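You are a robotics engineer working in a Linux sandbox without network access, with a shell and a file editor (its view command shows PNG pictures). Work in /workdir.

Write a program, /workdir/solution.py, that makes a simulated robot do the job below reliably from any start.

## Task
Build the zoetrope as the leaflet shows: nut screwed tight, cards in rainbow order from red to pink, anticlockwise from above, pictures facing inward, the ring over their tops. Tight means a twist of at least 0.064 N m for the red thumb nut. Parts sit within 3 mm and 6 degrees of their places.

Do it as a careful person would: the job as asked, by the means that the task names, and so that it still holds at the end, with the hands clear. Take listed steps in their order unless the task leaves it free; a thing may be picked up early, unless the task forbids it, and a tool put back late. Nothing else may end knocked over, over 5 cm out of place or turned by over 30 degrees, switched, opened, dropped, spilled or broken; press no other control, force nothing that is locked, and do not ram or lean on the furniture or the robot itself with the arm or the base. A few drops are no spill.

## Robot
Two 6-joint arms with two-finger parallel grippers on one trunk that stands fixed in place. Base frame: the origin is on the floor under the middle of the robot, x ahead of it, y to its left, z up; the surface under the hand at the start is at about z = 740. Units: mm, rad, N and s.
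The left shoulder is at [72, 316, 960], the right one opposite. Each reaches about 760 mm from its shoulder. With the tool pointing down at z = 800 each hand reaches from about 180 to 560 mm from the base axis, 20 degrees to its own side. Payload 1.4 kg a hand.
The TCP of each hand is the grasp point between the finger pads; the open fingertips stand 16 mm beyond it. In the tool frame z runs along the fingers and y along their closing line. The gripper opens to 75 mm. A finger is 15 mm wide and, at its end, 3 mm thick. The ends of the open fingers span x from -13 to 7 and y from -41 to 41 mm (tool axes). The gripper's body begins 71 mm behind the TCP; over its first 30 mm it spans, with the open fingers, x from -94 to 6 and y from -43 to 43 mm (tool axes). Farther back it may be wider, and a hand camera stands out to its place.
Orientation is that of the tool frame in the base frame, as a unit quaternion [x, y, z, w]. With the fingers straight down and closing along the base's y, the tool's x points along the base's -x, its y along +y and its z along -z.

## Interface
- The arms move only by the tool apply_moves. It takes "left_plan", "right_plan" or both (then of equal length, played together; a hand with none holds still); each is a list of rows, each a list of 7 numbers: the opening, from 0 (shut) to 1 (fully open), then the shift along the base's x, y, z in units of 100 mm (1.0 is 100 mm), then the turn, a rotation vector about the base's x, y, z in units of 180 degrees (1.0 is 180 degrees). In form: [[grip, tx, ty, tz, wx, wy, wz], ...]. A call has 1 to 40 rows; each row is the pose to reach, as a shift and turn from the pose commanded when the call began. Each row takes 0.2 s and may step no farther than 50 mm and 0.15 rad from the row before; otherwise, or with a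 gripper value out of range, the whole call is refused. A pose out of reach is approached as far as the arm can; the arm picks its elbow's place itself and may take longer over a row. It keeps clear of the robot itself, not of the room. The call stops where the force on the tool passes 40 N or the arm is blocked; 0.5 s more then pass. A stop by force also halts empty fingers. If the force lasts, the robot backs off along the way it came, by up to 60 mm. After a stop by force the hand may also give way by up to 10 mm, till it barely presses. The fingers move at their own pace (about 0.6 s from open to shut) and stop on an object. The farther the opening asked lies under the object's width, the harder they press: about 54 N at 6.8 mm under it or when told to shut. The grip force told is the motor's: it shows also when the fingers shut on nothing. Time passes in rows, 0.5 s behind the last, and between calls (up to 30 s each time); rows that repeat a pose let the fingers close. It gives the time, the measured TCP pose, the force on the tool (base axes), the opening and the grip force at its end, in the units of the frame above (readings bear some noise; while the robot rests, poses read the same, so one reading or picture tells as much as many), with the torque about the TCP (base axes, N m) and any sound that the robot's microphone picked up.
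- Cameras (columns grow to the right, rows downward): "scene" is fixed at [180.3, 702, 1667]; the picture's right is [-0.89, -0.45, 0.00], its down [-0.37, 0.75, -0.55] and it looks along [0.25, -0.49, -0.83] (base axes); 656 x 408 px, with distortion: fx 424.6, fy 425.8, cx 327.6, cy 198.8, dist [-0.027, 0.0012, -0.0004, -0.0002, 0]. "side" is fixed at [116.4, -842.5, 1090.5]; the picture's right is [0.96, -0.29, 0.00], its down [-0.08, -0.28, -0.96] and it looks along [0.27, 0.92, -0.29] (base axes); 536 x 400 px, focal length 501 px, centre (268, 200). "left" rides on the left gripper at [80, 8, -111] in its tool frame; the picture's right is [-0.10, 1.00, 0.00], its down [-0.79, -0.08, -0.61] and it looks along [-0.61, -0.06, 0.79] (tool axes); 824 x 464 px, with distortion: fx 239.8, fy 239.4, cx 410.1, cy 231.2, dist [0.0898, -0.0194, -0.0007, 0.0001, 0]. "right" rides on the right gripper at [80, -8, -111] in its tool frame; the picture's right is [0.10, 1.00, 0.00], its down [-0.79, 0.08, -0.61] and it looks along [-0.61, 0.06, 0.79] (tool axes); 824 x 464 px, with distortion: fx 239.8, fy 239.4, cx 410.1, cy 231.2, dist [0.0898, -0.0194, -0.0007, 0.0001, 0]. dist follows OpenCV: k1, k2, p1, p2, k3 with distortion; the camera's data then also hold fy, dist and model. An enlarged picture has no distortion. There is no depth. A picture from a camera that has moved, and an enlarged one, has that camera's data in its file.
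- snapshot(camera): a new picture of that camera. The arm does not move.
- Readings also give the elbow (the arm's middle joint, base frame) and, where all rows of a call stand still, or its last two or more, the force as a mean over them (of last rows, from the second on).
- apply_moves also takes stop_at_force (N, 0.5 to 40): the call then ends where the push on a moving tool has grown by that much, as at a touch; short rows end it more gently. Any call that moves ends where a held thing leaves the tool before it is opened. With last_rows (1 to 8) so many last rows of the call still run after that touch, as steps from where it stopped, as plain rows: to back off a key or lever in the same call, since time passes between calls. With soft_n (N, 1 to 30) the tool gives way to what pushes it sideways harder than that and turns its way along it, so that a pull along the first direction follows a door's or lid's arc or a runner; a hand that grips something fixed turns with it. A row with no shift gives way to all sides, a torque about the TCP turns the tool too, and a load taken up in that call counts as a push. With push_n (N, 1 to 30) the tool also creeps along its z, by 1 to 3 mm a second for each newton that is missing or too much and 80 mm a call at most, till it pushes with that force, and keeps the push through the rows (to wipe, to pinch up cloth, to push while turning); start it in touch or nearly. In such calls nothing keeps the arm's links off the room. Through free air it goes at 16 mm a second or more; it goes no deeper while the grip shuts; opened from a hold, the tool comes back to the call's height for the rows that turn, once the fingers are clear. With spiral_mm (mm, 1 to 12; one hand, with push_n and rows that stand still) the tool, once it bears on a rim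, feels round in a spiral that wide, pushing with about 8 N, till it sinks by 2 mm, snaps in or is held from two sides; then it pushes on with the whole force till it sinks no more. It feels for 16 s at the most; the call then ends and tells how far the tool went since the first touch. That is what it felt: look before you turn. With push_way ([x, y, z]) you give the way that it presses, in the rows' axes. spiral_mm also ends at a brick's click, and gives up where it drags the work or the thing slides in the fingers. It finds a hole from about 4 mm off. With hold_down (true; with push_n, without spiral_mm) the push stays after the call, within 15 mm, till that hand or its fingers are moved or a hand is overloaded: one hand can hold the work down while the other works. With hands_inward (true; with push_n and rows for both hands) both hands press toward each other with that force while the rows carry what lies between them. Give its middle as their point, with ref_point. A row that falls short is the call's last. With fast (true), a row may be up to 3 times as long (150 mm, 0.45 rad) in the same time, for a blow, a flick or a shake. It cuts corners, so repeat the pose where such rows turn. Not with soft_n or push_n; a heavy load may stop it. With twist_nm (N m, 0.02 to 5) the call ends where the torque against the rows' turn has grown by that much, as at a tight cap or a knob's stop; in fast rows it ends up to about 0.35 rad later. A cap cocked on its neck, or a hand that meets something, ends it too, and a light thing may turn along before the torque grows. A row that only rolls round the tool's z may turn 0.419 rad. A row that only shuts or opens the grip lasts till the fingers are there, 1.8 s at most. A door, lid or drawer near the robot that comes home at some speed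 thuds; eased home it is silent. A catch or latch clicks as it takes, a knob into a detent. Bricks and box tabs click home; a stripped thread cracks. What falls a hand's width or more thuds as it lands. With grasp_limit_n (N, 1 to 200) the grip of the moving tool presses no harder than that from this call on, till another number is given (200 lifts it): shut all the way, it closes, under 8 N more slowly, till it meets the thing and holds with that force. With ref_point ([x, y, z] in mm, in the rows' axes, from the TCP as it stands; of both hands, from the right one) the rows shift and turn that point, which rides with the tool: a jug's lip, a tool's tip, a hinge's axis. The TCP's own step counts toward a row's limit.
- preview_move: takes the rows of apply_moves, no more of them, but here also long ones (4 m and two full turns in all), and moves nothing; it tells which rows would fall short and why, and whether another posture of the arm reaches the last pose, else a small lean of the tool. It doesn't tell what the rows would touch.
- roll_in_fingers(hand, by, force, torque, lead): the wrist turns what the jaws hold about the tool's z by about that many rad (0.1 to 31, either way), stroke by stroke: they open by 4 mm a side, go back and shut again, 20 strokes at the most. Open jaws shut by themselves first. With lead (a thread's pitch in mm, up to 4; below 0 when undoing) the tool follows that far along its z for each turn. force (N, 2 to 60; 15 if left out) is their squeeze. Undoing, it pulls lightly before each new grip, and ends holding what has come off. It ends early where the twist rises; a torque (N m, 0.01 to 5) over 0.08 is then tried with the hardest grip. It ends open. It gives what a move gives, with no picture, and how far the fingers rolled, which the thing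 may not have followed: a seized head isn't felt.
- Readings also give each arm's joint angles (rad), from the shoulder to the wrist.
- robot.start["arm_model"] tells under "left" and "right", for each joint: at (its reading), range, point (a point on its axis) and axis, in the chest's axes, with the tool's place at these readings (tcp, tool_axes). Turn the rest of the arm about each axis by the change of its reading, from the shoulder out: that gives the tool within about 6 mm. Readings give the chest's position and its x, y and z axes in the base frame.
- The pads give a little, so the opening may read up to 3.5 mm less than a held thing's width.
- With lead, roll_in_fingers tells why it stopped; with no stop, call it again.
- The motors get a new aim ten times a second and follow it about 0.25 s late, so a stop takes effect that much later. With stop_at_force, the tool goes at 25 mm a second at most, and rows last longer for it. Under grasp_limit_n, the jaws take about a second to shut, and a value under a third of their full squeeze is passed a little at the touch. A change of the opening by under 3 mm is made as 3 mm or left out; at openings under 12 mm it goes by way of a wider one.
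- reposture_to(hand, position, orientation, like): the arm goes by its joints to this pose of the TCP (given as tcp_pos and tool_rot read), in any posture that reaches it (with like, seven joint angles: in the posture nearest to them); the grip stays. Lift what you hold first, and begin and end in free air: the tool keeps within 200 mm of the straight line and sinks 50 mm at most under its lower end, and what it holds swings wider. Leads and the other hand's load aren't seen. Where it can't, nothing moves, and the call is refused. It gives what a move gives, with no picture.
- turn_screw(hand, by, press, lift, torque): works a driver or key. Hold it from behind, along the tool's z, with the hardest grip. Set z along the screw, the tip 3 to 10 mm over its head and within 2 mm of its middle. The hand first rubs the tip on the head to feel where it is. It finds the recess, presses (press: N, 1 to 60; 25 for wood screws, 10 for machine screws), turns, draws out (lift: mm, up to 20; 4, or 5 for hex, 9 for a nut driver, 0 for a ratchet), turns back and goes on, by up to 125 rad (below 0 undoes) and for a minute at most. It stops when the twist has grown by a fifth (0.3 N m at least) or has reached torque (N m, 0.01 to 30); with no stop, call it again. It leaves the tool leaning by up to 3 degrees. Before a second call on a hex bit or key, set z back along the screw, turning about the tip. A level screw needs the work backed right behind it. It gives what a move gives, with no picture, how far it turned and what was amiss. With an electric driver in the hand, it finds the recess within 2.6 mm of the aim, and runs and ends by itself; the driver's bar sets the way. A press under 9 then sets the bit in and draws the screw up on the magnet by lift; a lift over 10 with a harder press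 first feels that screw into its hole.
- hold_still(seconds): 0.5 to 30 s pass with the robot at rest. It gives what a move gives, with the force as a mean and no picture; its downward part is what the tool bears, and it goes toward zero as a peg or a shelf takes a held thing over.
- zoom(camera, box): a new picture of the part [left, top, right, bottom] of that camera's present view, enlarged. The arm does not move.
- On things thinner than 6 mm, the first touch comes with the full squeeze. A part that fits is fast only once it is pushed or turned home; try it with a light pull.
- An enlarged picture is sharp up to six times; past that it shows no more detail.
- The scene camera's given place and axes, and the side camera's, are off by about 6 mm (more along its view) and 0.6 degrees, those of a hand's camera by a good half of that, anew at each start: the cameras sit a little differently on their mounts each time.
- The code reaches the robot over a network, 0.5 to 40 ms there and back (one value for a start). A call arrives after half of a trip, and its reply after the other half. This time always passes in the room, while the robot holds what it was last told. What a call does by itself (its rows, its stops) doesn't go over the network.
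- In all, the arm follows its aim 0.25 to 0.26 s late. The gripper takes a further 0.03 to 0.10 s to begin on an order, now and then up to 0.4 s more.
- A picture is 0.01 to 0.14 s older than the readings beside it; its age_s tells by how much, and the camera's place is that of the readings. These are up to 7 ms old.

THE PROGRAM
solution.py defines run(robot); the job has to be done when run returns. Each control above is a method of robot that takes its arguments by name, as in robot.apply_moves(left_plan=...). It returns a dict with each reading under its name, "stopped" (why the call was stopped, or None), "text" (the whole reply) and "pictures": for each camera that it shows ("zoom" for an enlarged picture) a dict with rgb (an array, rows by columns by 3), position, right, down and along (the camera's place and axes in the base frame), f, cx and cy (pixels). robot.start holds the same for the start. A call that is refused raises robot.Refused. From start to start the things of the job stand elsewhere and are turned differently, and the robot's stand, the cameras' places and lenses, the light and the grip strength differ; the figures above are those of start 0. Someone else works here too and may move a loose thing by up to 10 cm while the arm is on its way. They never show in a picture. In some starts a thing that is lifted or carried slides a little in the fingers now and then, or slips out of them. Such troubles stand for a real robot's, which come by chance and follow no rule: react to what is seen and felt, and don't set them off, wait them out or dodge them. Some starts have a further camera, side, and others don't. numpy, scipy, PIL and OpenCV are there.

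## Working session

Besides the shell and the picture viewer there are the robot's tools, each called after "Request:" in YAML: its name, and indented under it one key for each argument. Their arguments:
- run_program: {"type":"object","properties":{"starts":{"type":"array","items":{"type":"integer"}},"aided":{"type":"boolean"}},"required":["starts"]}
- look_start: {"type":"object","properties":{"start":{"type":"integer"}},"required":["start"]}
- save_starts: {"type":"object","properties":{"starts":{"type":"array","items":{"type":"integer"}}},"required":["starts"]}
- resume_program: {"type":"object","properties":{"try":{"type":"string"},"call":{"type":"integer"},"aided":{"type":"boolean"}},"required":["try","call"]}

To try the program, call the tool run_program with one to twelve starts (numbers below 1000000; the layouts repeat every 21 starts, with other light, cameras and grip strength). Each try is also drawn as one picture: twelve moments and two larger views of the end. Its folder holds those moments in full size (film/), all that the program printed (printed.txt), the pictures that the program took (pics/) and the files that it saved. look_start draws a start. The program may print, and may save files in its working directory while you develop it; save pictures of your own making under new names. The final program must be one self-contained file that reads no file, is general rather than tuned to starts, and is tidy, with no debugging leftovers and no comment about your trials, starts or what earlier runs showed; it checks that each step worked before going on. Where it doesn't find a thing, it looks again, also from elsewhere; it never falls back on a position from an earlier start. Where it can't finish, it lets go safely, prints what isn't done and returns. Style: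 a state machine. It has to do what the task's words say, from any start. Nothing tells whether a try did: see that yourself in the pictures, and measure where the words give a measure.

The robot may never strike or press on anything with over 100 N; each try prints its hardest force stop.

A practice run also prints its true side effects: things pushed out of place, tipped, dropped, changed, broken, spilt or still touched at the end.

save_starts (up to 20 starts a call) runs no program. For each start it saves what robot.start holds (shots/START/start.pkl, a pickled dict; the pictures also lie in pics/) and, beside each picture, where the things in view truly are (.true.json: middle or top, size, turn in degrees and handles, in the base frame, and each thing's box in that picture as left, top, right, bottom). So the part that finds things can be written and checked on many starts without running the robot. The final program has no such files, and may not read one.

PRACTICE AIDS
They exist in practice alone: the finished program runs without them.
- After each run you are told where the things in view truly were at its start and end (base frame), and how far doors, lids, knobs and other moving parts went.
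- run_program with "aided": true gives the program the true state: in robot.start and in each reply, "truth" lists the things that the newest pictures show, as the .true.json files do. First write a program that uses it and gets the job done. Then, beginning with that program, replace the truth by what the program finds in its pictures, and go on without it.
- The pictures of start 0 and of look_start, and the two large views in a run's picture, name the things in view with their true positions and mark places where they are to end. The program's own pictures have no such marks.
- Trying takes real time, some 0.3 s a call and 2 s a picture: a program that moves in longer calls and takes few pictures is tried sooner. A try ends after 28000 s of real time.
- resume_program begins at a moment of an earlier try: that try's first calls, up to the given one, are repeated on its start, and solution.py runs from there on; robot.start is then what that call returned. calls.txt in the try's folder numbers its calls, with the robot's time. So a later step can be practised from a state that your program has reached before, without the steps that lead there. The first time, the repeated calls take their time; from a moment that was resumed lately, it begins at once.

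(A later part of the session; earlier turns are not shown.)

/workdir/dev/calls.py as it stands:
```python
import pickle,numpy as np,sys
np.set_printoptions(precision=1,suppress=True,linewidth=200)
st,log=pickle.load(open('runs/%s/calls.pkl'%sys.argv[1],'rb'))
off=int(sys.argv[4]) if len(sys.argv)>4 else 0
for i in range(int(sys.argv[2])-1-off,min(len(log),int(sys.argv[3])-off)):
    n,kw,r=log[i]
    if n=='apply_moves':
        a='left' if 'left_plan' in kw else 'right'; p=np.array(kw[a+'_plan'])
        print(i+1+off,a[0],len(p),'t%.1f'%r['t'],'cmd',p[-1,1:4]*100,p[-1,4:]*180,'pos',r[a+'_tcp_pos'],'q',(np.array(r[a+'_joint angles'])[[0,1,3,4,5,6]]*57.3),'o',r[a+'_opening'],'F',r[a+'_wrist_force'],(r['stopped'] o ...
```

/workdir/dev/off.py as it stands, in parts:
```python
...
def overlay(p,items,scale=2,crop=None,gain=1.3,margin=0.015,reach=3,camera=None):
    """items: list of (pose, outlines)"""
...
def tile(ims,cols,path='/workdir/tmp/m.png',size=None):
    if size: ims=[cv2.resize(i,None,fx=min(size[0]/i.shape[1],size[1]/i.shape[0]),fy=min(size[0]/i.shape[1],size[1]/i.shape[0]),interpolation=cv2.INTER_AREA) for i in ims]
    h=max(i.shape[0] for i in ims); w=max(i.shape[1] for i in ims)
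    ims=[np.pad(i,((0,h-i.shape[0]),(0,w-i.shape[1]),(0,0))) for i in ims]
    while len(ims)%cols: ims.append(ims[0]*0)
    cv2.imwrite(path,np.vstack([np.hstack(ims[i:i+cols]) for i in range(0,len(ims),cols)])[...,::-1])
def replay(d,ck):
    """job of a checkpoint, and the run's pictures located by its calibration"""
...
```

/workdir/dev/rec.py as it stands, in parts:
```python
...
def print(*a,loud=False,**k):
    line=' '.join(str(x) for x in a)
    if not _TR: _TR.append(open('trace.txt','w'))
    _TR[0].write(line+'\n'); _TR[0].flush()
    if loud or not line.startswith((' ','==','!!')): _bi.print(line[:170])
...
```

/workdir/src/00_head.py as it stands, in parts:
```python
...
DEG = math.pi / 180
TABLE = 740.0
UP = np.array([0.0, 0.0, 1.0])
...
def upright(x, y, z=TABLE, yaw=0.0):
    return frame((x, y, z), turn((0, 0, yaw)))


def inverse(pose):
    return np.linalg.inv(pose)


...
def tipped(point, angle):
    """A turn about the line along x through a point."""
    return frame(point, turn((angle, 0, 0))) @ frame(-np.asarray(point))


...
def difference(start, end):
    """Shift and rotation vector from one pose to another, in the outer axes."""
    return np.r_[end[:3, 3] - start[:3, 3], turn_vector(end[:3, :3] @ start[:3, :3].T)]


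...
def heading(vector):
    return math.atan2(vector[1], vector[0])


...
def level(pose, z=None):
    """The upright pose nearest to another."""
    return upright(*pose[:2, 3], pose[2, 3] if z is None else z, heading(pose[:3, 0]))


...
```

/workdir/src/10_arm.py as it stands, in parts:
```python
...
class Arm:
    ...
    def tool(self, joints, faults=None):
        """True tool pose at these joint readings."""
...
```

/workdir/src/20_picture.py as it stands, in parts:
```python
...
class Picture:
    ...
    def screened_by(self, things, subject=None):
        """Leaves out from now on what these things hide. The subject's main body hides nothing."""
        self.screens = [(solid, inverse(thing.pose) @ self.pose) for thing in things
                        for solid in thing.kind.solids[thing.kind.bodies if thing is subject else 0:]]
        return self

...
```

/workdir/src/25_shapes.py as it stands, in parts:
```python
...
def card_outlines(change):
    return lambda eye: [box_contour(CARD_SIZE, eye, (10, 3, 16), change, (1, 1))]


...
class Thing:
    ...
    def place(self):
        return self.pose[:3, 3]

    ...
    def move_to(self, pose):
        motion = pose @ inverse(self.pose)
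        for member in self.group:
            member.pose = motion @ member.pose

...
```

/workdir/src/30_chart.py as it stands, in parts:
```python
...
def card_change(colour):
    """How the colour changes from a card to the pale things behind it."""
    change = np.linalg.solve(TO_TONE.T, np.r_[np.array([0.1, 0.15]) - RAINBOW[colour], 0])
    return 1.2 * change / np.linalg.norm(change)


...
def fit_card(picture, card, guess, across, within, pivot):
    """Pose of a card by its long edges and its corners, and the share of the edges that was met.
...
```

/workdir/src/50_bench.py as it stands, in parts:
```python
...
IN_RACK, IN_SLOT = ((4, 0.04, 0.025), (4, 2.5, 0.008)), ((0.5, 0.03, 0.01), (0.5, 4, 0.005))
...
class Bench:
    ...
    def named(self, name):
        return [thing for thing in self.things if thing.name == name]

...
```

```bash
cd /workdir && cat dev/main.py dev/rec.py dev/build.py dev/fake.py dev/off.py dev/y1.py dev/ed.py dev/tr.sh tmp/v.py; python3 tmp/l.py
```

```text
# ---- development driver
import time as _time, sys as _sys
STOP_AT=None; EXPERIMENT=None
def _instrument(robot):
    fi=Fit.__init__
    def fit(s,picture,guess,outlines,spread,reach,*a,**k):
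        fi(s,picture,guess,outlines,spread,reach,*a,**k)
        who=_sys._getframe(1).f_code.co_name
        if who=='fit_card': return
        if who in('fit_slots',): return print('   [%d] fit slots share %.2f at'%(robot.n,s.share),s.pose[:3,3],'yaw %.1f'%(heading(s.pose[:3,0])/DEG))
        print('   [%d] fit %s %s step'%(robot.n,who,getattr(outlines,'__qualname__','').split('_')[0]),s.step[:3],s.step[3:]/DEG,'share %.2f'%s.share,'at',s.pose[:3,3])
    Fit.__init__=fit
    fc=fit_card
    def card(picture,c,guess,*a):
        pose,share=fc(picture,c,guess,*a); d=difference(np.eye(4),inverse(guess@frame(a[2]))@pose@frame(a[2]))
        print('   [%d] fit %s %s step'%(robot.n,_sys._getframe(1).f_code.co_name,c.colour),d[:3],d[3:]/DEG,'share %.2f'%share)
        return pose,share
    globals()['fit_card']=card
    def d(x):
        if isinstance(x,Thing): return x.label
        if isinstance(x,Arm): return x.name
        if isinstance(x,Grasp): return '%s %s tilt%.0f lean%.0f'%(x.arm.name,x.thing.label,math.acos(min(1,-x.hold[2,2]))/DEG,x.lean/DEG)
        if isinstance(x,np.ndarray) and x.shape==(4,4): return 'tilt%.0f'%(math.acos(min(1,-x[2,2]))/DEG) if x[2,2]<0 else 'pose'
        return str(np.round(x,2)) if x is not None and np.size(x)<7 else str(x) if x is None else ''
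    def trace(cls,name,head=True):
        f=getattr(cls,name)
        def g(s,*a,**k):
            if head: print(' [%d t=%.0f] %s('%(robot.n,robot.t,name)+', '.join(d(x) for x in a)+')')
            r=f(s,*a,**k)
            arm=getattr(s,'arm',None)
            if isinstance(r,(bool,np.bool_,float)) or name in('ring_miss','card_corners','hover'):
                print('  [%d] %s ->'%(robot.n,name),d(r if not isinstance(r,np.ndarray) else r.ravel()),'lag',difference(arm.aimed,arm.pose)[:3] if arm else '')
            return r
        setattr(cls,name,g)
    for n in('pick','put','drag','find_again','bring'): trace(Workshop,n)
    for n in('hover','aim_card','spin_by'): trace(Job,n)
    for n in('let_down','take_in','nut_height','stroke','enter_slot','ring_miss','thread_holds','card_corners'): trace(Job,n,False)
    def state(name):
        f=getattr(Job,name)
        def g(s):
            t=_time.process_time()
            try: r=f(s)
            except Trouble:
                print('!! TROUBLE at call',robot.n); raise
            s.state=r; checkpoint(robot,s,'next: %s (cpu %.0f)'%(r,_time.process_time()-t))
            if name=='survey':
                for x in s.shop.things: print('   ',x.label,x.place)
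            return 'done' if r==STOP_AT else r
        setattr(Job,name,g)
    for n in 'survey recover find_part check_part place_stand mount_collar mount_turntable start_nut reach_nut tighten_nut take_card insert_card spin_turntable fit_ring lift_ring'.split(): state(n)
def run(robot):
    robot=Recorder(robot,CHECKPOINT[0] if CHECKPOINT else 0)
    _instrument(robot)
    job=thaw(CHECKPOINT[1],robot) if CHECKPOINT else Job(robot)
    try:
        job.run()
        if EXPERIMENT: EXPERIMENT(job,robot)
    except Exception:
        import traceback
        tb=traceback.format_exc(); print(' '+tb); _bi.print('CRASH', ' | '.join(l.strip() for l in tb.split('\n')[-5:] if l.strip(' ~^'))[:300])
    finally: robot.dump()


# ---- development recorder
import pickle as _pk, base64 as _b64, zlib as _zl, io as _io
np.set_printoptions(precision=2, suppress=True, linewidth=170)
import builtins as _bi
_TR=[]
def print(*a,loud=False,**k):
    line=' '.join(str(x) for x in a)
    if not _TR: _TR.append(open('trace.txt','w'))
    _TR[0].write(line+'\n'); _TR[0].flush()
    if loud or not line.startswith((' ','==','!!')): _bi.print(line[:170])
class Recorder:
    def __init__(s,robot,n=0):
        s._r=robot; s.start=robot.start; s.Refused=robot.Refused; s.log=[]; s.n=n; s.truth=[]; s.t=0; s.note(robot.start)
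    def note(s,r):
        if r.get('truth'): s.truth=r['truth']
    def __getattr__(s,name):
        if name.startswith('__'): raise AttributeError(name)
        f=getattr(s._r,name)
        def call(**kw):
            r=f(**kw); s.n+=1; s.note(r)
            if r.get('stopped'):
                print('   [call %d] STOPPED'%s.n,r['stopped'])
                pass
            extra=[l for l in r.get('text','').split('\n') if name not in('zoom','snapshot') and not l.startswith(('left_','right_','t:','chest','stopped in row','stops so far','left joints allow','right joints allow'))]
            if extra: print('   [call %d %s]'%(s.n,name),' / '.join(extra)[:400])
            s.log.append((name,kw,{k:(v if k!='pictures' else {c:{a:b for a,b in p.items() if a!='rgb'} for c,p in v.items()}) for k,v in r.items()}))
            if 't' in r: s.t=r['t']
            return r
        return call
    def dump(s):
        _pk.dump(({k:v for k,v in s.start.items()},s.log),open('calls.pkl','wb'))
def _classes():
    return {k:v for k,v in globals().items() if isinstance(v,type)}
def freeze(obj):
    """plain-data copy of the program's objects"""
    memo={}; C={v:k for k,v in _classes().items()}
    def go(o):
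        if isinstance(o,Recorder): return ('#robot',)
        if isinstance(o,Kind): return ('#kind',[k for k,v in KINDS.items() if v is o][0])
        if type(o) in C:
            if id(o) in memo: return ('#ref',id(o))
            memo[id(o)]=1
            return ('#obj',id(o),C[type(o)],{k:go(v) for k,v in o.__dict__.items() if k not in('image','reply','blind','screens') and not callable(v)})
        if isinstance(o,(list,tuple,set)): return ('#seq',type(o).__name__,[go(v) for v in o])
        if isinstance(o,collections.Counter): return ('#val',o)
        if isinstance(o,dict): return ('#dict',[(go(k),go(v)) for k,v in o.items()])
        return ('#val',o)
    return _pk.dumps(go(obj))
def thaw(blob,robot):
    memo={}; C=_classes()
    def go(t):
        if t[0]=='#robot': return robot
        if t[0]=='#kind': return KINDS[t[1]]
        if t[0]=='#ref': return memo[t[1]]
        if t[0]=='#obj':
            o=memo[t[1]]=C[t[2]].__new__(C[t[2]])
            for k,v in t[3].items(): setattr(o,k,go(v))
            return o
        if t[0]=='#seq': return {'list':list,'tuple':tuple,'set':set}[t[1]](go(v) for v in t[2])
        if t[0]=='#dict': return {go(k):go(v) for k,v in t[1]}
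        return t[1]
    return go(_pk.loads(blob))
def checkpoint(robot,obj,label):
    open('ck_%04d.pkl'%robot.n,'wb').write(freeze(obj)); print('== checkpoint %d t=%.0f %s'%(robot.n,robot.t,label))
CHECKPOINT=None
STRICT=False
"""build.py script.py [checkpoint file] -> solution.py"""
import sys,glob,base64,zlib,os,re
os.chdir('/workdir')
s='\n\n'.join(open(f).read() for f in sorted(glob.glob('src/*.py')))+open('dev/rec.py').read()
if len(sys.argv)>2 and sys.argv[2]!='-':
    n=int(re.findall(r'ck_(\d+)',sys.argv[2])[0])
    s+='CHECKPOINT=(%d,_zl.decompress(_b64.b64decode(%r)))\n'%(n,base64.b64encode(zlib.compress(open(sys.argv[2],'rb').read())))
s+=(open('dev/main.py').read() if '/y' in sys.argv[1] else '')+open(sys.argv[1]).read()
if len(sys.argv)>3: s+='STOP_AT=%r\n'%sys.argv[3]
compile(s,'solution.py','exec'); open('solution.py','w').write(s); print(len(s.split('\n')),'lines')
"""kinematic dry run of the planning: python3 dev/fake.py 0,1,r5,... [-v]"""
import sys; sys.path.insert(0,'/workdir/dev')
from off import *
ROOMS=pickle.load(open('/workdir/tmp/rooms.pkl','rb'))
FAR={2:None,11:(680,380,25),17:(650,462,10),12:(640,420,-20),15:(660,500,20)}
NAMES={'stan':'stand','coll':'collar','turn':'turntable','ring':'ring','nut':'nut','rack':'rack'}
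def known(s):
    out=[]
    for t in layout(s):
        if 'card' in t['name'] and 'rack' not in t['name']: continue
        n=NAMES.get(t['name'].split()[-1][:4])
        if n: out.append((n,t['centre'][0],t['centre'][1],t['yaw']*DEG if n=='rack' else 0))
    if sum(o[0]=='rack' for o in out)<2:
        f=glob.glob('/workdir/runs/0*_start%d/ck_00[34]*.pkl'%s)
        if f:
            blob=pickle.loads(open(sorted(f)[-1],'rb').read())
            j=thaw(open(sorted(f)[-1],'rb').read(),None); B=getattr(j,'hands',None) or j.shop
            r=max(B.named('rack'),key=lambda r:r.place[0]); out.append(('rack',*r.place[:2],heading(r.pose[:3,0])))
        else: out.append(('rack',*FAR[s][:2],(90+FAR[s][2])*DEG))
    return out
def mk(o): return Thing(o[0],upright(o[1],o[2],TABLE,o[3]))
def make(key):
    if not key.startswith('r'):
        s=int(key); things=[mk(o) for o in known(s)]; room=ROOMS.get(s)
    else:
        rng=np.random.default_rng(int(key[1:])); room=None
        while True:
            s=rng.integers(20); base=known(s)
            things=[mk((n,x+rng.normal(0,8),y+rng.normal(0,15),a+rng.normal(0,0.06))) for n,x,y,a in base if n=='rack']
            edge=min(o[1]-(KINDS[o[0]].outer if o[0]!='rack' else 30) for o in base)
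            ok=True
            for n in('stand','turntable','ring','collar','collar','nut'):
                for k in range(200):
                    o=[o for o in known(rng.integers(20)) if o[0]==n]; o=o[rng.integers(len(o))]
                    t=mk((n,o[1]+rng.normal(0,25),o[2]+rng.normal(0,25),0))
                    pts=np.vstack([u.surface for u in things])
                    if Hands.elbow_room(t,t.place,pts)>(30 if t.kind.outer<20 else 20) and t.place[0]-t.kind.outer>edge and min(apart(t.place,(60,300)),apart(t.place,(60,-300)))<712: things.append(t); break
                else: ok=False
            if ok: break
    if room is None:
        edge=min(t.surface[:,0].min() for t in things)-25
        room=np.clip(np.minimum(np.minimum(GRID[...,0]-edge,edge+480-GRID[...,0]),GRID[...,1]+520),0,None)
    racks=sorted([t for t in things if t.name=='rack'],key=lambda r:r.place[0])
    for rack,cols in zip(racks,(('red','pink','yellow','blue'),('teal','orange','purple','green'))):
        if rack.pose[1,0]<0: rack.pose=rack.pose@upright(0,0,0,math.pi)
        for along,c in zip(RACK_SLOTS,cols):
            t=Thing('card',np.eye(4)); t.join(rack,frame((along,0,RACK_FLOOR))); t.colour,t.label=c,c+' card'; things.append(t)
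    return things,room
class Sim:
    Refused=RuntimeError
    def __init__(s): s.start=pickle.load(open('/workdir/shots/0/start.pkl','rb')); s.t=0; s.calls=0
LOG=[]; TARGET=[None]
def play(a,path,grip=None,**o):
    a.grip=a.grip if grip is None else grip
    poses=[a.chain(j)[0] for j in [a.aim]+list(path)]
    for p,q in zip(poses,poses[1:]):
        d=difference(p,q); k=3 if o.get('fast') else 1
        assert np.linalg.norm(d[:3])<50*k and np.linalg.norm(d[3:])<0.15*k,('row too long',d)
    a.robot.t+=0.2*len(path)+1; a.robot.calls+=1
    a.aim=path[-1].copy(); a.joints=a.aim.copy()
    if a.grip==0:
        near=[t for t in SHOP.things if t.kind.width and np.linalg.norm(t.surface-a.pose[:3,3],axis=1).min()<20]
        t=a.load or TARGET[0] or (min(near,key=lambda t:np.linalg.norm(t.surface-carry(a.pose,8*UP),axis=1).min()-5*(t.name=='nut')) if near else None)
        a.opening=t.kind.width-0.5 if t else 0
    else: a.opening=a.grip
    return 'twist_nm' in o
Arm.play=play
Arm.snapshot=lambda a:None
Bench.glance=lambda s,a,p:None
Bench.look=lambda s,a,t,reach=8:(t.move_to(t.resting),True)[1]
Bench.standing_card=lambda s,a,c,x,y:c.pose
def lal(s,a): a.load.move_to(a.pose@a.hold)
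Bench.look_at_load=lal
Bench.find_in=lambda s,p,t:True
Job.height_on_spindle=lambda s,t,g: NUT_SEAT if t.name=='nut' else g
Job.thread_holds=lambda s,f:True
Job.ring_miss=lambda s:np.zeros(3)
_st=Job.stroke
Job.stroke=lambda s,a:(_st(s,a),4.0)[1]
Job.card_corners=lambda s,c,f=Job.card_corners:f(s,c)
_pick,_put,_drag,_spin=Hands.pick,Hands.put,Hands.drag,Job.spin_by
def tilt(h): return math.acos(min(1,-h[2,2]))/DEG
def pick(s,g):
    LOG.append('%s%s%s%s'%(g.arm.name[0].upper(),(g.thing.colour or g.thing.name)[:3],'t%.0f'%tilt(g.hold) if tilt(g.hold)>1 else '','/%.0f'%(g.lean/DEG) if g.lean else '')); TARGET[0]=g.thing; _pick(s,g); TARGET[0]=None
def put(s,a,p): LOG[-1]+='>%d,%d'%(p[0],p[1]); _put(s,a,p)
def drag(s,a,t,h,sh): LOG.append('DRAG %s %.0f t%.0f'%(t.name,np.linalg.norm(sh),tilt(h))); _drag(s,a,t,h,sh)
def spin(s,g,a): LOG.append('SPIN %.0f'%(a/DEG)); _spin(s,g,a)
Hands.pick,Hands.put,Hands.drag,Job.spin_by=pick,put,drag,spin
def dry(key):
    global SHOP
    things,room=make(key); r=Sim(); job=Job(r); SHOP=job.shop; LOG.clear()
    if '-v' in sys.argv: print(' | '.join('%s %d,%d'%(t.name[:4],*t.place[:2])+(' y%d'%(heading(t.pose[:3,0])/DEG) if t.name=='rack' else '') for t in things if not t.colour))
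    def survey(s,aside): s.things,s.room=things,room
    Bench.survey=survey
    import off; out=[]; off.print=lambda *a:out.append(' '.join(map(str,a)))
    t=time.time()
    try: job.run()
    finally: del off.print
    print(key,'OK' if len(out)==1 else 'TROUBLE' if out[-1].startswith('The z') else 'FAILED','%.0fs cpu, %d calls %.0fs:'%(time.time()-t,r.calls,r.t),' '.join(LOG) if len(out)>1 or '-q' not in sys.argv else '')
    for l in list(dict.fromkeys(out[:-1]))[:4]: print('     ',l)
    return job
if __name__=='__main__':
    for k in sys.argv[1].split(','): dry(k)
"""offline harness: loads src and a recorded run"""
import sys,glob,pickle,os,json,time,numpy as np,cv2
sys.path.insert(0,'/workdir/dev')
from kin import layout
for _f in sorted(glob.glob('/workdir/src/*.py')):
    exec(compile(open(_f).read(),_f,'exec'),globals())
np.set_printoptions(precision=2,suppress=True,linewidth=170)
class Fake:
    def __init__(s,st): s.start=st
exec(open('/workdir/dev/rec.py').read()); del print
FILES={}
def load(d,ck=None):
    st,log=pickle.load(open(d+'/calls.pkl','rb'))
    r=Fake(st)
    if ck:
        global STATE
        STATE=thaw(open(ck,'rb').read(),r); B=getattr(STATE,'hands',STATE); arms={a.name:a for a in B.arms}; n0=int(ck.split('_')[-1][:-4])
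    else: arms={n:Arm(r,n) for n in('left','right')}; n0=0
    pics={}; files=[f for f in sorted(glob.glob(d+'/pics/*.png'),key=lambda f:int(os.path.basename(f).split('_')[0])) if not os.path.basename(f).startswith('000_')]
    files=files[len(files)-sum(l[0] in('zoom','snapshot') for l in log):]
    for i,(name,kw,rep) in enumerate(log):
        if 'left_tcp_pos' in rep:
            for a in arms.values():
                if name not in('zoom','snapshot') : a.read(rep)
        if name in('zoom','snapshot'): f=files.pop(0)
        if name in('zoom','snapshot'): FILES[i+1+n0]=f
        if name in('zoom','snapshot') and kw['camera'] in arms:
            key='zoom' if name=='zoom' else kw['camera']
            data=dict(rep['pictures'][key]); data['rgb']=cv2.imread(f)[...,::-1]
            p=arms[kw['camera']].placed(data); p.n=i+1+n0; p.zoom=name=='zoom'; pics[p.n]=p
    return arms,pics,log
def truth(s):
    out={}
    for t in layout(s%21): out.setdefault(t['name'],[]).append(t)
    return out
def overlay(p,items,scale=2,crop=None,gain=1.3,margin=0.015,reach=3,camera=None):
    """items: list of (pose, outlines)"""
    im=np.clip(p.image*gain,0,255).astype(np.uint8); im=cv2.resize(im,None,fx=scale,fy=scale,interpolation=cv2.INTER_CUBIC)
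    allp=[]
    for pose,ol in items:
        ic=inverse(p.pose if camera is None else camera)@pose
        for o in ol(inverse(ic)[:3,3]):
            seen=carry(ic,o.points); px=p.pixels(seen)[p.shows(seen,margin)]; allp.append(px)
            for u in px: cv2.circle(im,tuple(((u+.5)*scale*16-8).round().astype(int)),20,(0,255,0),-1,cv2.LINE_AA,4)
        if reach:
            sg=Sighting.of_edges(p,ic,ol,reach,margin)
            for u in sg.targets: cv2.circle(im,tuple(((u+.5)*scale*16-8).round().astype(int)),14,(255,0,255),-1,cv2.LINE_AA,4)
    if crop:
        px=np.vstack(allp)
        if len(px):
            lo=np.maximum(0,(px.min(0)-crop)*scale).astype(int); hi=((px.max(0)+crop)*scale).astype(int); im=im[lo[1]:hi[1],lo[0]:hi[0]]
    return im
def tile(ims,cols,path='/workdir/tmp/m.png',size=None):
    if size: ims=[cv2.resize(i,None,fx=min(size[0]/i.shape[1],size[1]/i.shape[0]),fy=min(size[0]/i.shape[1],size[1]/i.shape[0]),interpolation=cv2.INTER_AREA) for i in ims]
    h=max(i.shape[0] for i in ims); w=max(i.shape[1] for i in ims)
    ims=[np.pad(i,((0,h-i.shape[0]),(0,w-i.shape[1]),(0,0))) for i in ims]
    while len(ims)%cols: ims.append(ims[0]*0)
    cv2.imwrite(path,np.vstack([np.hstack(ims[i:i+cols]) for i in range(0,len(ims),cols)])[...,::-1])
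def replay(d,ck):
    """job of a checkpoint, and the run's pictures located by its calibration"""
    d='/workdir/runs/'+d
    st,log=pickle.load(open(d+'/calls.pkl','rb'))
    job=thaw(open(d+'/ck_%04d.pkl'%ck,'rb').read(),Fake(st))
    arms,pics,log=load(d); job.hands=getattr(job,'shop',None) or job.hands; A={a.name:a for a in job.hands.arms}
    for p in pics.values(): p.arm=A[p.arm.name]; p.locate()
    return job,pics,log
STOP_AT='place_stand'
def EXPERIMENT(job,robot):
    shop=job.shop
    rack=max(shop.named('rack'),key=lambda r:r.place[0]); home=rack.pose.copy()
    co=Hands.close_on
    def close_on(s,g,*a):
        r=co(s,g,*a); robot.snapshot(camera='scene'); g.arm.snapshot(); print('  closed: lag',difference(g.arm.aimed,g.arm.pose)); return r
    Hands.close_on=close_on
    for card in [c for c in shop.waiting_cards() if c in rack.group]:
        try:
            gs=shop.card_grasps(card); g=min(gs,key=lambda g:-abs(g.hold[2,2]))
            shop.pick(g); g.arm.snapshot()
            print('  lifted: lag',difference(g.arm.aimed,g.arm.pose),'hold',difference(g.hold,g.arm.hold))
            shop.travel(g.arm,g.arm.polar(-40*DEG,350,960)); g.arm.load=None; shop.things.remove(card); g.arm.set_grip(30)
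            shop.find_again(rack); dd=difference(home,rack.pose); print('rack moved',dd[:3],dd[5]/DEG)
        except Trouble as t:
            print('trouble',t); job.withdraw()
def sub(p,*pairs):
    p='/workdir/'+p
    s=open(p).read()
    for a,b in zip(pairs[::2],pairs[1::2]):
        assert s.count(a)==1,(p,a,s.count(a))
        s=s.replace(a,b)
    open(p,'w').write(s)
def between(p,a,b,new):
    p='/workdir/'+p
    s=open(p).read(); assert s.count(a)==1,(a,s.count(a)); i=s.index(a); j=s.index(b,i+len(a)) if b else len(s)
    open(p,'w').write(s[:i]+new+s[j:])
#!/bin/bash
# tr.sh RUN FROM_CALL TO_CALL : compact trace
awk -v a=$2 -v b=${3:-99999} '{ if (match($0,/\[(call )?[0-9]+/)) {s=substr($0,RSTART,RLENGTH); gsub(/[^0-9]/,"",s); if ($0 !~ /^    [a-z]/) n=s+0} if (n>=a && n<=b) print }' runs/$1/trace.txt | grep -v "^    [a-z]" | sed 's/fit //; s/step //; s/share //; s/  */ /g; s/\[ /[/g; s/ \]/]/g' | awk '/look turntable/{hold=$0; next} /fit_slots/{hold=""} {if(hold!=""){print hold; hold=""} print}' | cut -c1-140
import sys; sys.path.insert(0,'/workdir/dev')
from off import *
d=sys.argv[1]; arms,pics,log=load('runs/'+d)
ns=[int(x) for x in sys.argv[2].split(',')]
ims=[]
for n in ns:
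    import off; im=np.clip((pics[n].image if n in pics else cv2.imread(off.FILES[n])[...,::-1])*1.3,0,255).astype(np.uint8).copy(); cv2.putText(im,str(n),(5,25),0,0.9,(255,255,0),2); ims.append(im)
tile(ims,int(sys.argv[3]),size=(int(sys.argv[4]),int(sys.argv[4])))
0 stan 438,203 | coll 349,91 | coll 573,270 | turn 531,-40 | ring 381,-277 | nut 542,161 | rack 355,446 y-74 | rack 530,450 y-82
1 stan 552,119 | coll 624,-33 R624 | coll 414,134 | turn 481,-64 | ring 420,-278 | nut 335,28 | rack 373,324 y74 | rack 552,339 y-60
2 stan 543,139 | coll 462,300 | coll 326,187 | turn 517,-122 | ring 397,-369 | nut 384,130 | rack 307,367 y-84
3 stan 525,26 | coll 683,13 R685 | coll 658,218 R603 | turn 470,-177 | ring 516,-404 | nut 560,218 | rack 338,330 y-90 | rack 460,305 y-90
4 stan 499,79 | coll 412,-41 | coll 380,177 | turn 650,-125 R615 | ring 445,-344 | nut 515,-67 | rack 415,352 y85 | rack 597,332 y89
5 stan 450,196 | coll 350,-11 | coll 667,42 R659 | turn 565,-75 | ring 433,-308 | nut 366,-69 | rack 393,428 y-88 | rack 522,439 y85
6 stan 521,53 | coll 383,201 | coll 676,-275 R616 | turn 559,-115 | ring 475,-351 | nut 415,77 | rack 435,409 y-72 | rack 560,356 y-86
7 stan 496,147 | coll 460,301 | coll 632,-70 R616 | turn 673,116 R640 | ring 473,-270 | nut 520,38 | rack 416,483 y85 | rack 566,494 y-62
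8 stan 489,120 | coll 656,23 R657 | coll 359,-103 | turn 477,-68 | ring 468,-329 | nut 452,236 | rack 380,346 y-85 | rack 574,355 y-66
9 stan 465,68 | coll 363,47 | coll 537,-49 | turn 546,-172 | ring 470,-358 | nut 363,-156 | rack 407,327 y89 | rack 567,334 y-66
10 stan 520,128 | coll 599,-22 R606 | coll 655,-5 R664 | turn 459,-118 | ring 481,-353 | nut 474,0 | rack 381,343 y85 | rack 570,372 y86
11 stan 472,174 | coll 530,41 | coll 585,222 | turn 709,27 R704 | ring 510,-320 | nut 743,-104 R710 | rack 457,394 y-88
12 stan 612,108 | coll 629,-25 R631 | coll 388,151 | turn 444,-164 | ring 389,-375 | nut 491,112 | rack 397,378 y-72
13 stan 593,76 | coll 366,165 | coll 466,46 | turn 544,-148 | ring 572,-348 | nut 395,284 | rack 460,317 y85 | rack 566,393 y77
14 stan 530,170 | coll 592,48 | coll 639,63 R625 | turn 619,-161 | ring 405,-312 | nut 415,92 | rack 401,401 y-90 | rack 538,410 y-58
15 stan 507,196 | coll 640,282 | coll 418,60 | turn 631,-108 R602 | ring 402,-157 | nut 412,319 | rack 440,506 y88
16 stan 506,155 | coll 382,84 | coll 542,53 | turn 582,-124 | ring 400,-284 | nut 508,-6 | rack 378,300 y-89 | rack 537,408 y86
17 stan 518,119 | coll 447,-5 | coll 649,140 R610 | turn 614,-61 R603 | ring 536,-299 | nut 385,22 | rack 441,482 y-83
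18 stan 677,281 R617 | coll 528,110 | coll 403,158 | turn 668,12 R672 | ring 548,-216 | nut 474,-38 | rack 448,422 y72 | rack 560,436 y88
19 stan 511,108 | coll 367,19 | coll 381,-100 | turn 540,-134 | ring 380,-342 | nut 389,-210 | rack 323,303 y83 | rack 478,339 y-66
```

```bash
cd /workdir && for s in 4 11 12 15 17; do echo "== $s"; grep -E "pick\(|closed|lifted|rack moved|trouble|standing_card" runs/037_start$s/trace.txt | cut -c1-190; done
```

```text
== 4
 [41 t=70] pick(left teal card tilt0 lean11)
   [43] fit standing_card teal step [-2.    0.23 -1.23] [-1.37 -0.01  0.06] share 0.98
  closed: lag [-1.88  0.29  1.29  0.    0.01 -0.01]
  lifted: lag [-0.25  0.72 -1.64 -0.    0.   -0.01] hold [-0.1  -0.29 -0.74  0.   -0.   -0.  ]
rack moved [-5.3  -0.39 -0.37] -0.3778462160105981
 [59 t=96] pick(left green card tilt0 lean11)
   [61] fit standing_card green step [ 1.42 -3.22  0.83] [0.44 0.09 0.27] share 0.98
  closed: lag [ 1.6   0.28  2.41  0.   -0.    0.  ]
  lifted: lag [-0.91 -0.23 -1.6  -0.    0.01  0.01] hold [-1.91 -0.87  1.79  0.01 -0.02 -0.  ]
rack moved [-7.13  3.09 -0.57] -0.31052304137900527
 [77 t=122] pick(left purple card tilt0 lean11)
   [79] fit standing_card purple step [-2.33 -0.81 -0.43] [ 0.98 -0.05  0.26] share 0.14
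   [79] fit standing_card purple step [-0.02  3.3   0.04] [ 3.21 -0.    1.62] share 0.10
   [79] fit standing_card purple step [-2.3   6.07 -0.37] [-1.84 -0.05  0.16] share 0.50
trouble the purple card is not where it was
 [79 t=127] pick(left orange card tilt0 lean11)
   [81] fit standing_card orange step [ 0.71 -1.43 -0.1 ] [-3.53  0.04  0.14] share 0.96
  closed: lag [-0.3   0.18  0.68 -0.   -0.    0.  ]
  lifted: lag [ 0.18  0.13 -1.74 -0.   -0.    0.  ] hold [ 0.83 -0.29 -0.1   0.    0.   -0.  ]
rack moved [-9.63  3.07 -0.72] -0.31685924218581946
== 11
== 12
 [41 t=70] pick(left teal card tilt0 lean6)
   [43] fit standing_card teal step [-0.83  0.01 -0.64] [-1.63  0.    0.14] share 1.00
  closed: lag [-0.37 -0.1  -0.31 -0.    0.   -0.  ]
  lifted: lag [-0.57  0.83 -1.36  0.    0.01 -0.  ] hold [-5.99 -0.34 -0.52 -0.   -0.03 -0.  ]
rack moved [ 0.13 -6.99  0.33] 0.6071163077161769
 [59 t=94] pick(left green card tilt12 lean11)
   [61] fit standing_card green step [ 2.33 -6.52  0.72] [-0.73  0.05  1.61] share 0.30
   [61] fit standing_card green step [ 0.   -1.57 -0.03] [-0.16  0.   -0.01] share 0.36
   [61] fit standing_card green step [  0.02 -10.44   0.14] [-5.57 -0.    0.86] share 0.24
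trouble the green card is not where it was
 [61 t=99] pick(left purple card tilt0 lean6)
   [63] fit standing_card purple step [-0.18 -0.15 -1.  ] [ 2.61 -0.06 -0.09] share 0.98
  closed: lag [ 0.45 -0.36  1.24  0.   -0.   -0.  ]
  lifted: lag [ 1.15 -0.29  1.06  0.    0.    0.  ] hold [-0.29  0.18  0.25 -0.   -0.    0.  ]
rack moved [-1.34 -7.3  -0.11] 0.5628357415727301
 [78 t=125] pick(left orange card tilt0 lean6)
   [80] fit standing_card orange step [ 1.1  -0.89 -0.02] [-3.86  0.04  0.21] share 0.98
  closed: lag [-0.26 -0.64 -0.03 -0.    0.   -0.  ]
  lifted: lag [ 0.12 -0.63 -1.36 -0.    0.    0.  ] hold [ 0.65  0.66 -1.22 -0.01  0.01  0.  ]
rack moved [-1.38 -7.41 -0.24] 0.7809764028808249
== 15
 [41 t=70] pick(left teal card tilt0 lean0)
   [43] fit standing_card teal step [ 0.78 -0.18 -0.73] [-1.63  0.06  0.02] share 0.86
  closed: lag [-0.18  0.28 -0.05 -0.    0.   -0.  ]
  lifted: lag [ 0.39  0.31 -0.31 -0.    0.    0.  ] hold [-0.94  0.3  -1.62 -0.01  0.01 -0.  ]
rack moved [ 0.45  0.82 -0.57] -0.04130248576797031
 [59 t=94] pick(left green card tilt12 lean11)
   [61] fit standing_card green step [1.4  3.05 1.28] [-1.45 -0.03  0.03] share 0.98
  closed: lag [-2.2  -1.31  1.72 -0.    0.01 -0.  ]
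  lifted: lag [-2.57 -1.59 -3.95 -0.01  0.01 -0.  ] hold [ 0.53  0.55  0.2  -0.01  0.01  0.  ]
rack moved [  8.49 -69.94  -0.66] -18.753339038079076
 [80 t=120] pick(left purple card tilt0 lean11)
   [82] fit standing_card purple step [-0.02 -4.22 -0.02] [-5.07 -0.    3.16] share 0.49
   [82] fit standing_card purple step [-0.01  6.51 -0.  ] [ 0.83 -0.   -0.04] share 0.25
   [82] fit standing_card purple step [2.32 2.39 0.43] [2.01 0.01 4.  ] share 0.53
  closed: lag [ 0.78  0.02  0.51  0.   -0.01 -0.  ]
  lifted: lag [-0.11 -0.44 -1.19  0.01 -0.   -0.  ] hold [-2.88  0.13 -0.4   0.01 -0.02  0.  ]
rack moved [  6.71 -67.09  -0.71] -14.247417486235305
 [100 t=145] pick(left orange card tilt0 lean0)
   [102] fit standing_card orange step [1.16 2.39 0.19] [-3.57  0.02  0.09] share 0.80
  closed: lag [ 0.83  0.56 -0.58  0.   -0.01 -0.  ]
  lifted: lag [ 0.8  -0.32 -0.51 -0.   -0.   -0.  ] hold [ 2.15 -0.05 -0.74 -0.    0.01 -0.  ]
rack moved [  6.53 -67.27  -1.98] -14.268474352069674
== 17
 [227 t=417] pick(left teal card tilt0 lean36)
   [229] fit standing_card teal step [-1.46  4.76  2.3 ] [ 0.26  0.18 -0.4 ] share 0.57
  closed: lag [ 2.6   1.09  3.51  0.   -0.01  0.  ]
  lifted: lag [-2.5   0.31 -2.98  0.    0.01 -0.01] hold [-1.82  0.62 -0.05 -0.   -0.02  0.  ]
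rack moved [46.62 25.46  0.03] -4.139823890561296
```

```bash
cd /workdir && python3 tmp/v.py 037_start4 79 1 600 && cp tmp/m.png tmp/a.png && python3 tmp/v.py 037_start12 61 1 600 && cp tmp/m.png tmp/b.png && python3 tmp/v.py 037_start15 82 1 600 && python3 -c "
import cv2,numpy as np
ims=[cv2.imread('tmp/%s.png'%k) for k in 'abm']; cv2.imwrite('tmp/m.png',np.hstack(ims))"
```

```text
(no output)
```

View /workdir/tmp/m.png

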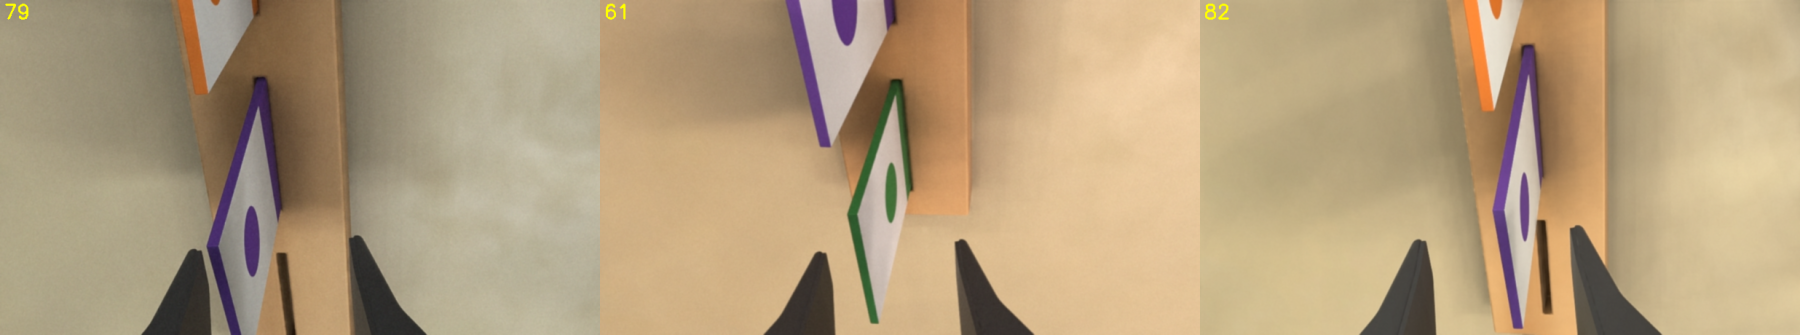

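```bash
cd /workdir && cat > tmp/s1.py <<'EOF'
import sys; sys.path.insert(0,'/workdir/dev')
from off import *
ims=[]
for d,n,col,sh in (('037_start4',79,'purple',(-7.13,3.09)),('037_start12',61,'green',(0.13,-7)),('037_start15',82,'purple',(8.5,-70))):
    job,pics,log=replay(d,41); shop=job.shop; p=pics[n]
    card=[c for c in shop.things if c.colour==col][0]; rack=card.group[0]
    p.screens=[]
    rack.move_to(upright(*(rack.place[:2]+sh),TABLE,heading(rack.pose[:3,0])+(-18.75*DEG if n==82 else 0)))
    ch=card_change(col)
    ims.append(overlay(p,[(card.pose,card_outlines(ch)),(rack.pose,rack_outlines)],1,reach=0))
    p.screened_by([rack],card)
    for tip in (0,7,-7):
        pose,share=fit_card(p,card,level(card.pose)@tipped(7*UP,tip*DEG),*IN_RACK,7*UP)
        print(d,tip,share,difference(np.eye(4),inverse(card.pose)@pose)*np.r_[1,1,1,57,57,57])
        ims.append(overlay(p,[(pose,card_outlines(ch))],1))
ims=[i[:,200:620] for i in ims]
tile(ims,4)
EOF
python3 tmp/s1.py
```

```text
037_start4 0 0.14 [-1.26 -0.72 -0.23  0.92 -0.03 -0.01]
037_start4 7 0.13725490196078433 [-0.03  5.87  0.75 11.14 -0.12  1.74]
037_start4 -7 0.5 [-2.44  4.82 -1.03 -8.8  -0.06 -0.14]
037_start12 0 0.29411764705882354 [ 2.11 -5.16  0.65 -0.24  0.05  1.33]
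037_start12 7 0.3333333333333333 [ 0.01  2.43  0.25  8.3  -0.03  0.53]
037_start12 -7 0.21568627450980393 [  0.03 -11.24   1.48 -12.52   0.05   0.75]
037_start15 0 0.23529411764705882 [ 0.01  4.69  0.    0.54 -0.   -0.57]
037_start15 7 0.23529411764705882 [-0.    5.9   0.67  6.63  0.   -0.08]
037_start15 -7 0.5098039215686274 [ 3.64  1.66  0.42 -4.94  0.28  4.17]
```

View /workdir/tmp/m.png

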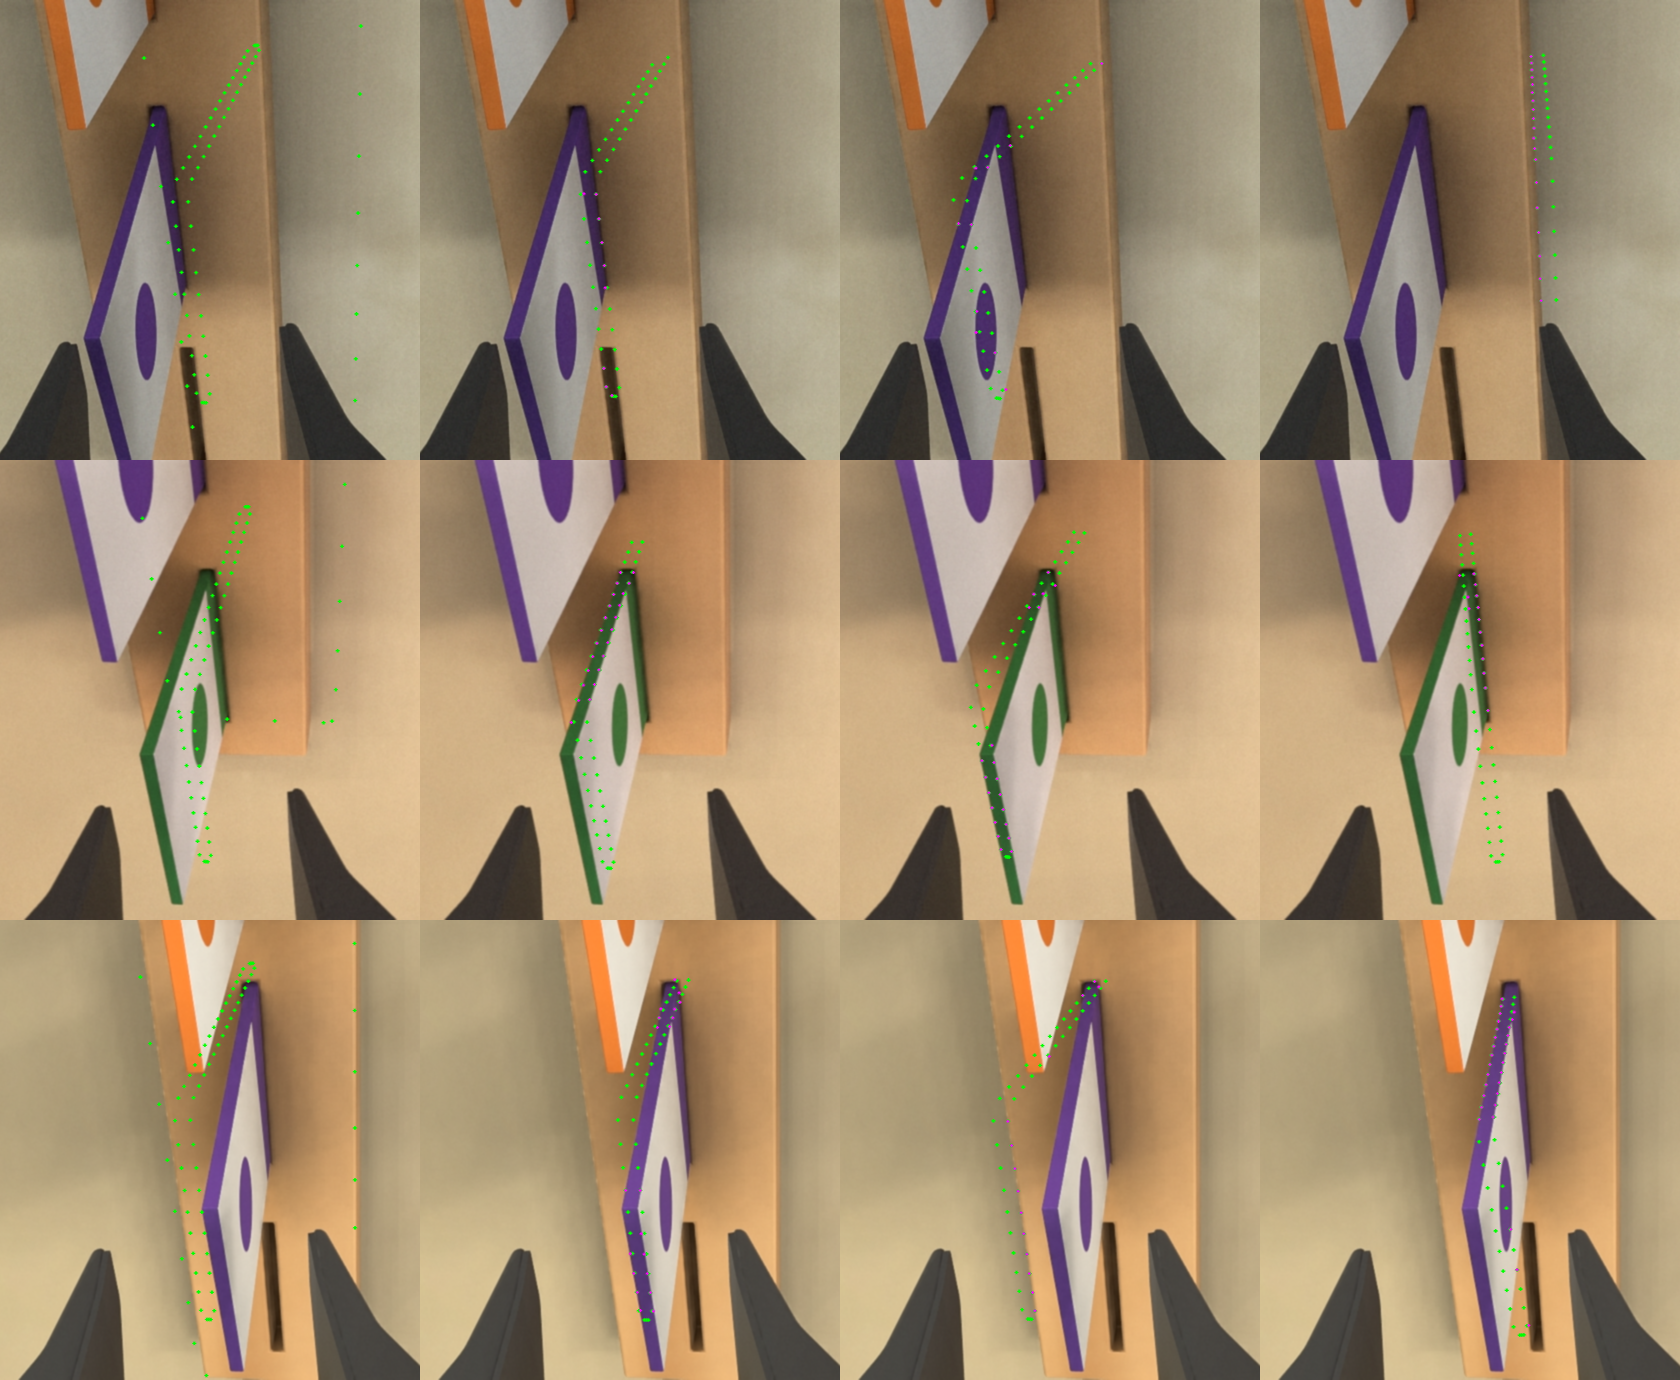

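```bash
cd /workdir && cat > tmp/s2.py <<'EOF'
import sys; sys.path.insert(0,'/workdir/dev')
from off import *
for d,ns in (('037_start4',(43,61,79,81)),('037_start12',(43,61,63,80)),('037_start15',(43,61,82,102))):
    job,pics,log=replay(d,41); shop=job.shop
    print(d,'faults',shop.arms[0].faults[:6]/DEG,shop.arms[0].faults[6:9],shop.arms[0].faults[9:18]/DEG,shop.arms[0].faults[18:],shop.arms[0].camera_shift)
    for n in ns:
        p=pics[n]; print(n,p.joints/DEG,p.tool[:3,3],[ (k,v) for k,v in log[n-1][2]['pictures']['zoom'].items() if k=='age_s'])
    print([ (t.label,t.place) for t in shop.named('rack')])
EOF
python3 tmp/s2.py; dev/tr.sh 037_start4 41 90; python3 dev/calls.py 037_start4 74 82
```

```text
037_start4 faults [ 1.67  0.52 -2.31 -1.52  1.26 -2.89] [-5.66 -0.73 -3.  ] [ 0.42 -0.55 -0.42  0.07 -0.11 -0.01  0.25 -0.02  0.02] [0.44 0.75 0.05] [1.61 1.66 1.5 ]
43 [ 1.54 57.84 46.56 67.57 88.49 93.57] [592.95 220.18 864.9 ] [('age_s', 0.021)]
61 [-10.93  60.27  43.24  69.33  85.97 -98.5 ] [596.86 419.74 859.6 ] [('age_s', 0.016)]
79 [-13.4   61.43  40.1   69.9   85.88  78.69] [594.74 355.46 864.41] [('age_s', 0.018)]
81 [-6.27 56.41 49.98 66.09 86.77 85.61] [587.18 288.71 862.16] [('age_s', 0.031)]
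[('rack', array([423.37, 344.4 , 740.  ])), ('rack', array([605.59, 319.59, 740.  ]))]
037_start12 faults [ 0.73  0.63 -1.32 -2.68  1.56  1.25] [-0.85 -3.24  2.6 ] [-0.27 -0.71 -0.18  0.31 -0.1  -0.01 -0.06  0.06 -0.  ] [ 0.28 -0.4   0.15] [-0.67  1.74 -1.64]
43 [-1.68 53.83 53.56 69.39 87.69 78.7 ] [564.9  257.21 864.08] [('age_s', 0.028)]
61 [-17.82  59.9   41.92  65.65  94.93  63.39] [590.5  435.55 862.77] [('age_s', 0.031)]
63 [  -5.84   57.88   46.12   72.93   87.75 -104.38] [585.92 383.06 863.35] [('age_s', 0.053)]
80 [-8.09 59.17 43.24 74.39 87.33 72.85] [575.15 314.92 864.7 ] [('age_s', 0.032)]
[('rack', array([411.6 , 372.63, 740.  ])), ('rack', array([584.41, 354.74, 740.  ]))]
037_start15 faults [-0.78  0.78 -1.24 -0.06 -0.65 -0.25] [1.34 1.61 0.91] [ 0.04 -0.74  0.19  0.18 -0.07 -0.01 -0.33  0.02  0.07] [ 0.44 -0.65  0.11] [ 2.82  0.12 -1.04]
43 [-12.17  50.47  59.03  70.96  90.81  67.15] [517.73 366.06 863.73] [('age_s', 0.029)]
61 [-29.6   60.61  40.32  63.53  92.89  50.11] [542.16 552.63 861.91] [('age_s', 0.025)]
82 [-19.41  62.12  38.57  72.39  82.81  41.42] [551.16 427.48 860.57] [('age_s', 0.021)]
102 [-11.24  56.65  48.12  75.48  90.86  53.72] [526.92 365.68 861.19] [('age_s', 0.046)]
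[('rack', array([440.67, 511.56, 740.  ])), ('rack', array([534.64, 464.58, 740.  ]))]
 [41 t=70] pick(left teal card tilt0 lean11)
 [43] standing_card teal [-2. 0.23 -1.23] [-1.37 -0.01 0.06] 0.98
 closed: lag [-1.88 0.29 1.29 0. 0.01 -0.01]
 [53] look_at_load teal [-0.08 -0.03 0.74] [-0.2 -0.14 0.02] 0.95
 lifted: lag [-0.25 0.72 -1.64 -0. 0. -0.01] hold [-0.1 -0.29 -0.74 0. -0. -0.]
 [call 56 apply_moves] heard: thud, thud
 [56 t=93] find_again(rack)
 [59] look rack [-0.64 5.27 -0.37] [0.1 -0.07 -0.38] 0.79 at [600.29 319.21 739.63]
rack moved [-5.3 -0.39 -0.37] -0.3778462160105981
 [59 t=96] pick(left green card tilt0 lean11)
 [61] standing_card green [1.42 -3.22 0.83] [0.44 0.09 0.27] 0.98
 closed: lag [1.6 0.28 2.41 0. -0. 0.]
 [71] look_at_load green [-0.52 0.22 -1.8] [0.52 1.11 0.13] 0.91
 lifted: lag [-0.91 -0.23 -1.6 -0. 0.01 0.01] hold [-1.91 -0.87 1.79 0.01 -0.02 -0.]
 [call 74 apply_moves] heard: thud
 [74 t=119] find_again(rack)
 [77] look rack [3.37 2.02 -0.57] [0.12 0. 0.07] 0.76 at [598.46 322.68 739.43]
rack moved [-7.13 3.09 -0.57] -0.31052304137900527
 [77 t=122] pick(left purple card tilt0 lean11)
 [79] standing_card purple [-2.33 -0.81 -0.43] [0.98 -0.05 0.26] 0.14
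 [79] standing_card purple [-0.02 3.3 0.04] [3.21 -0. 1.62] 0.10
 [79] standing_card purple [-2.3 6.07 -0.37] [-1.84 -0.05 0.16] 0.50
trouble the purple card is not where it was
 [79 t=127] pick(left orange card tilt0 lean11)
 [81] standing_card orange [0.71 -1.43 -0.1] [-3.53 0.04 0.14] 0.96
 closed: lag [-0.3 0.18 0.68 -0. -0. 0.]
74 l 1 t118.9 cmd [0. 0. 0.] [0. 0. 0.] pos [326.2, 88.5, 960.9] q [37.1 28.  74.5 80.4 87.7  1.9] o 30.0 F [-0.1, -0.9, 0.3] 
75 l 12 t121.9 cmd [176.5 236.8  -4.4] [ -3.2 -11.5  42. ] pos [502.9, 326.2, 958.3] q [-4.3 44.3 47.2 79.8 88.2  2.9] o 74.7 F [4.9, 0.8, 1.3] 
78 l 17 t126.6 cmd [ 83.   42.8 -98.7] [-13.7   3.1  83.9] pos [589.4, 369.4, 861.6] q [-13.4  61.1  40.7  69.4  85.8  78.7] o 34.0 F [-10.0, -3.0, -1.5] 
80 l 8 t129.7 cmd [ -2.7 -64.6  -0.1] [ 0.3  0.2 -0. ] pos [582.6, 303.7, 858.6] q [-6.3 56.2 50.5 65.6 86.7 85.6] o 34.0 F [-6.1, -0.7, -0.3] 
82 l 1 t131.0 cmd [-1.8  1.4 -1.2] [0.2 0.1 0.4] pos [581.4, 305.1, 856.0] q [-6.3 56.  51.3 65.2 87.3 86.1] o 26.0 F [3.8, -0.1, -0.1] 
```

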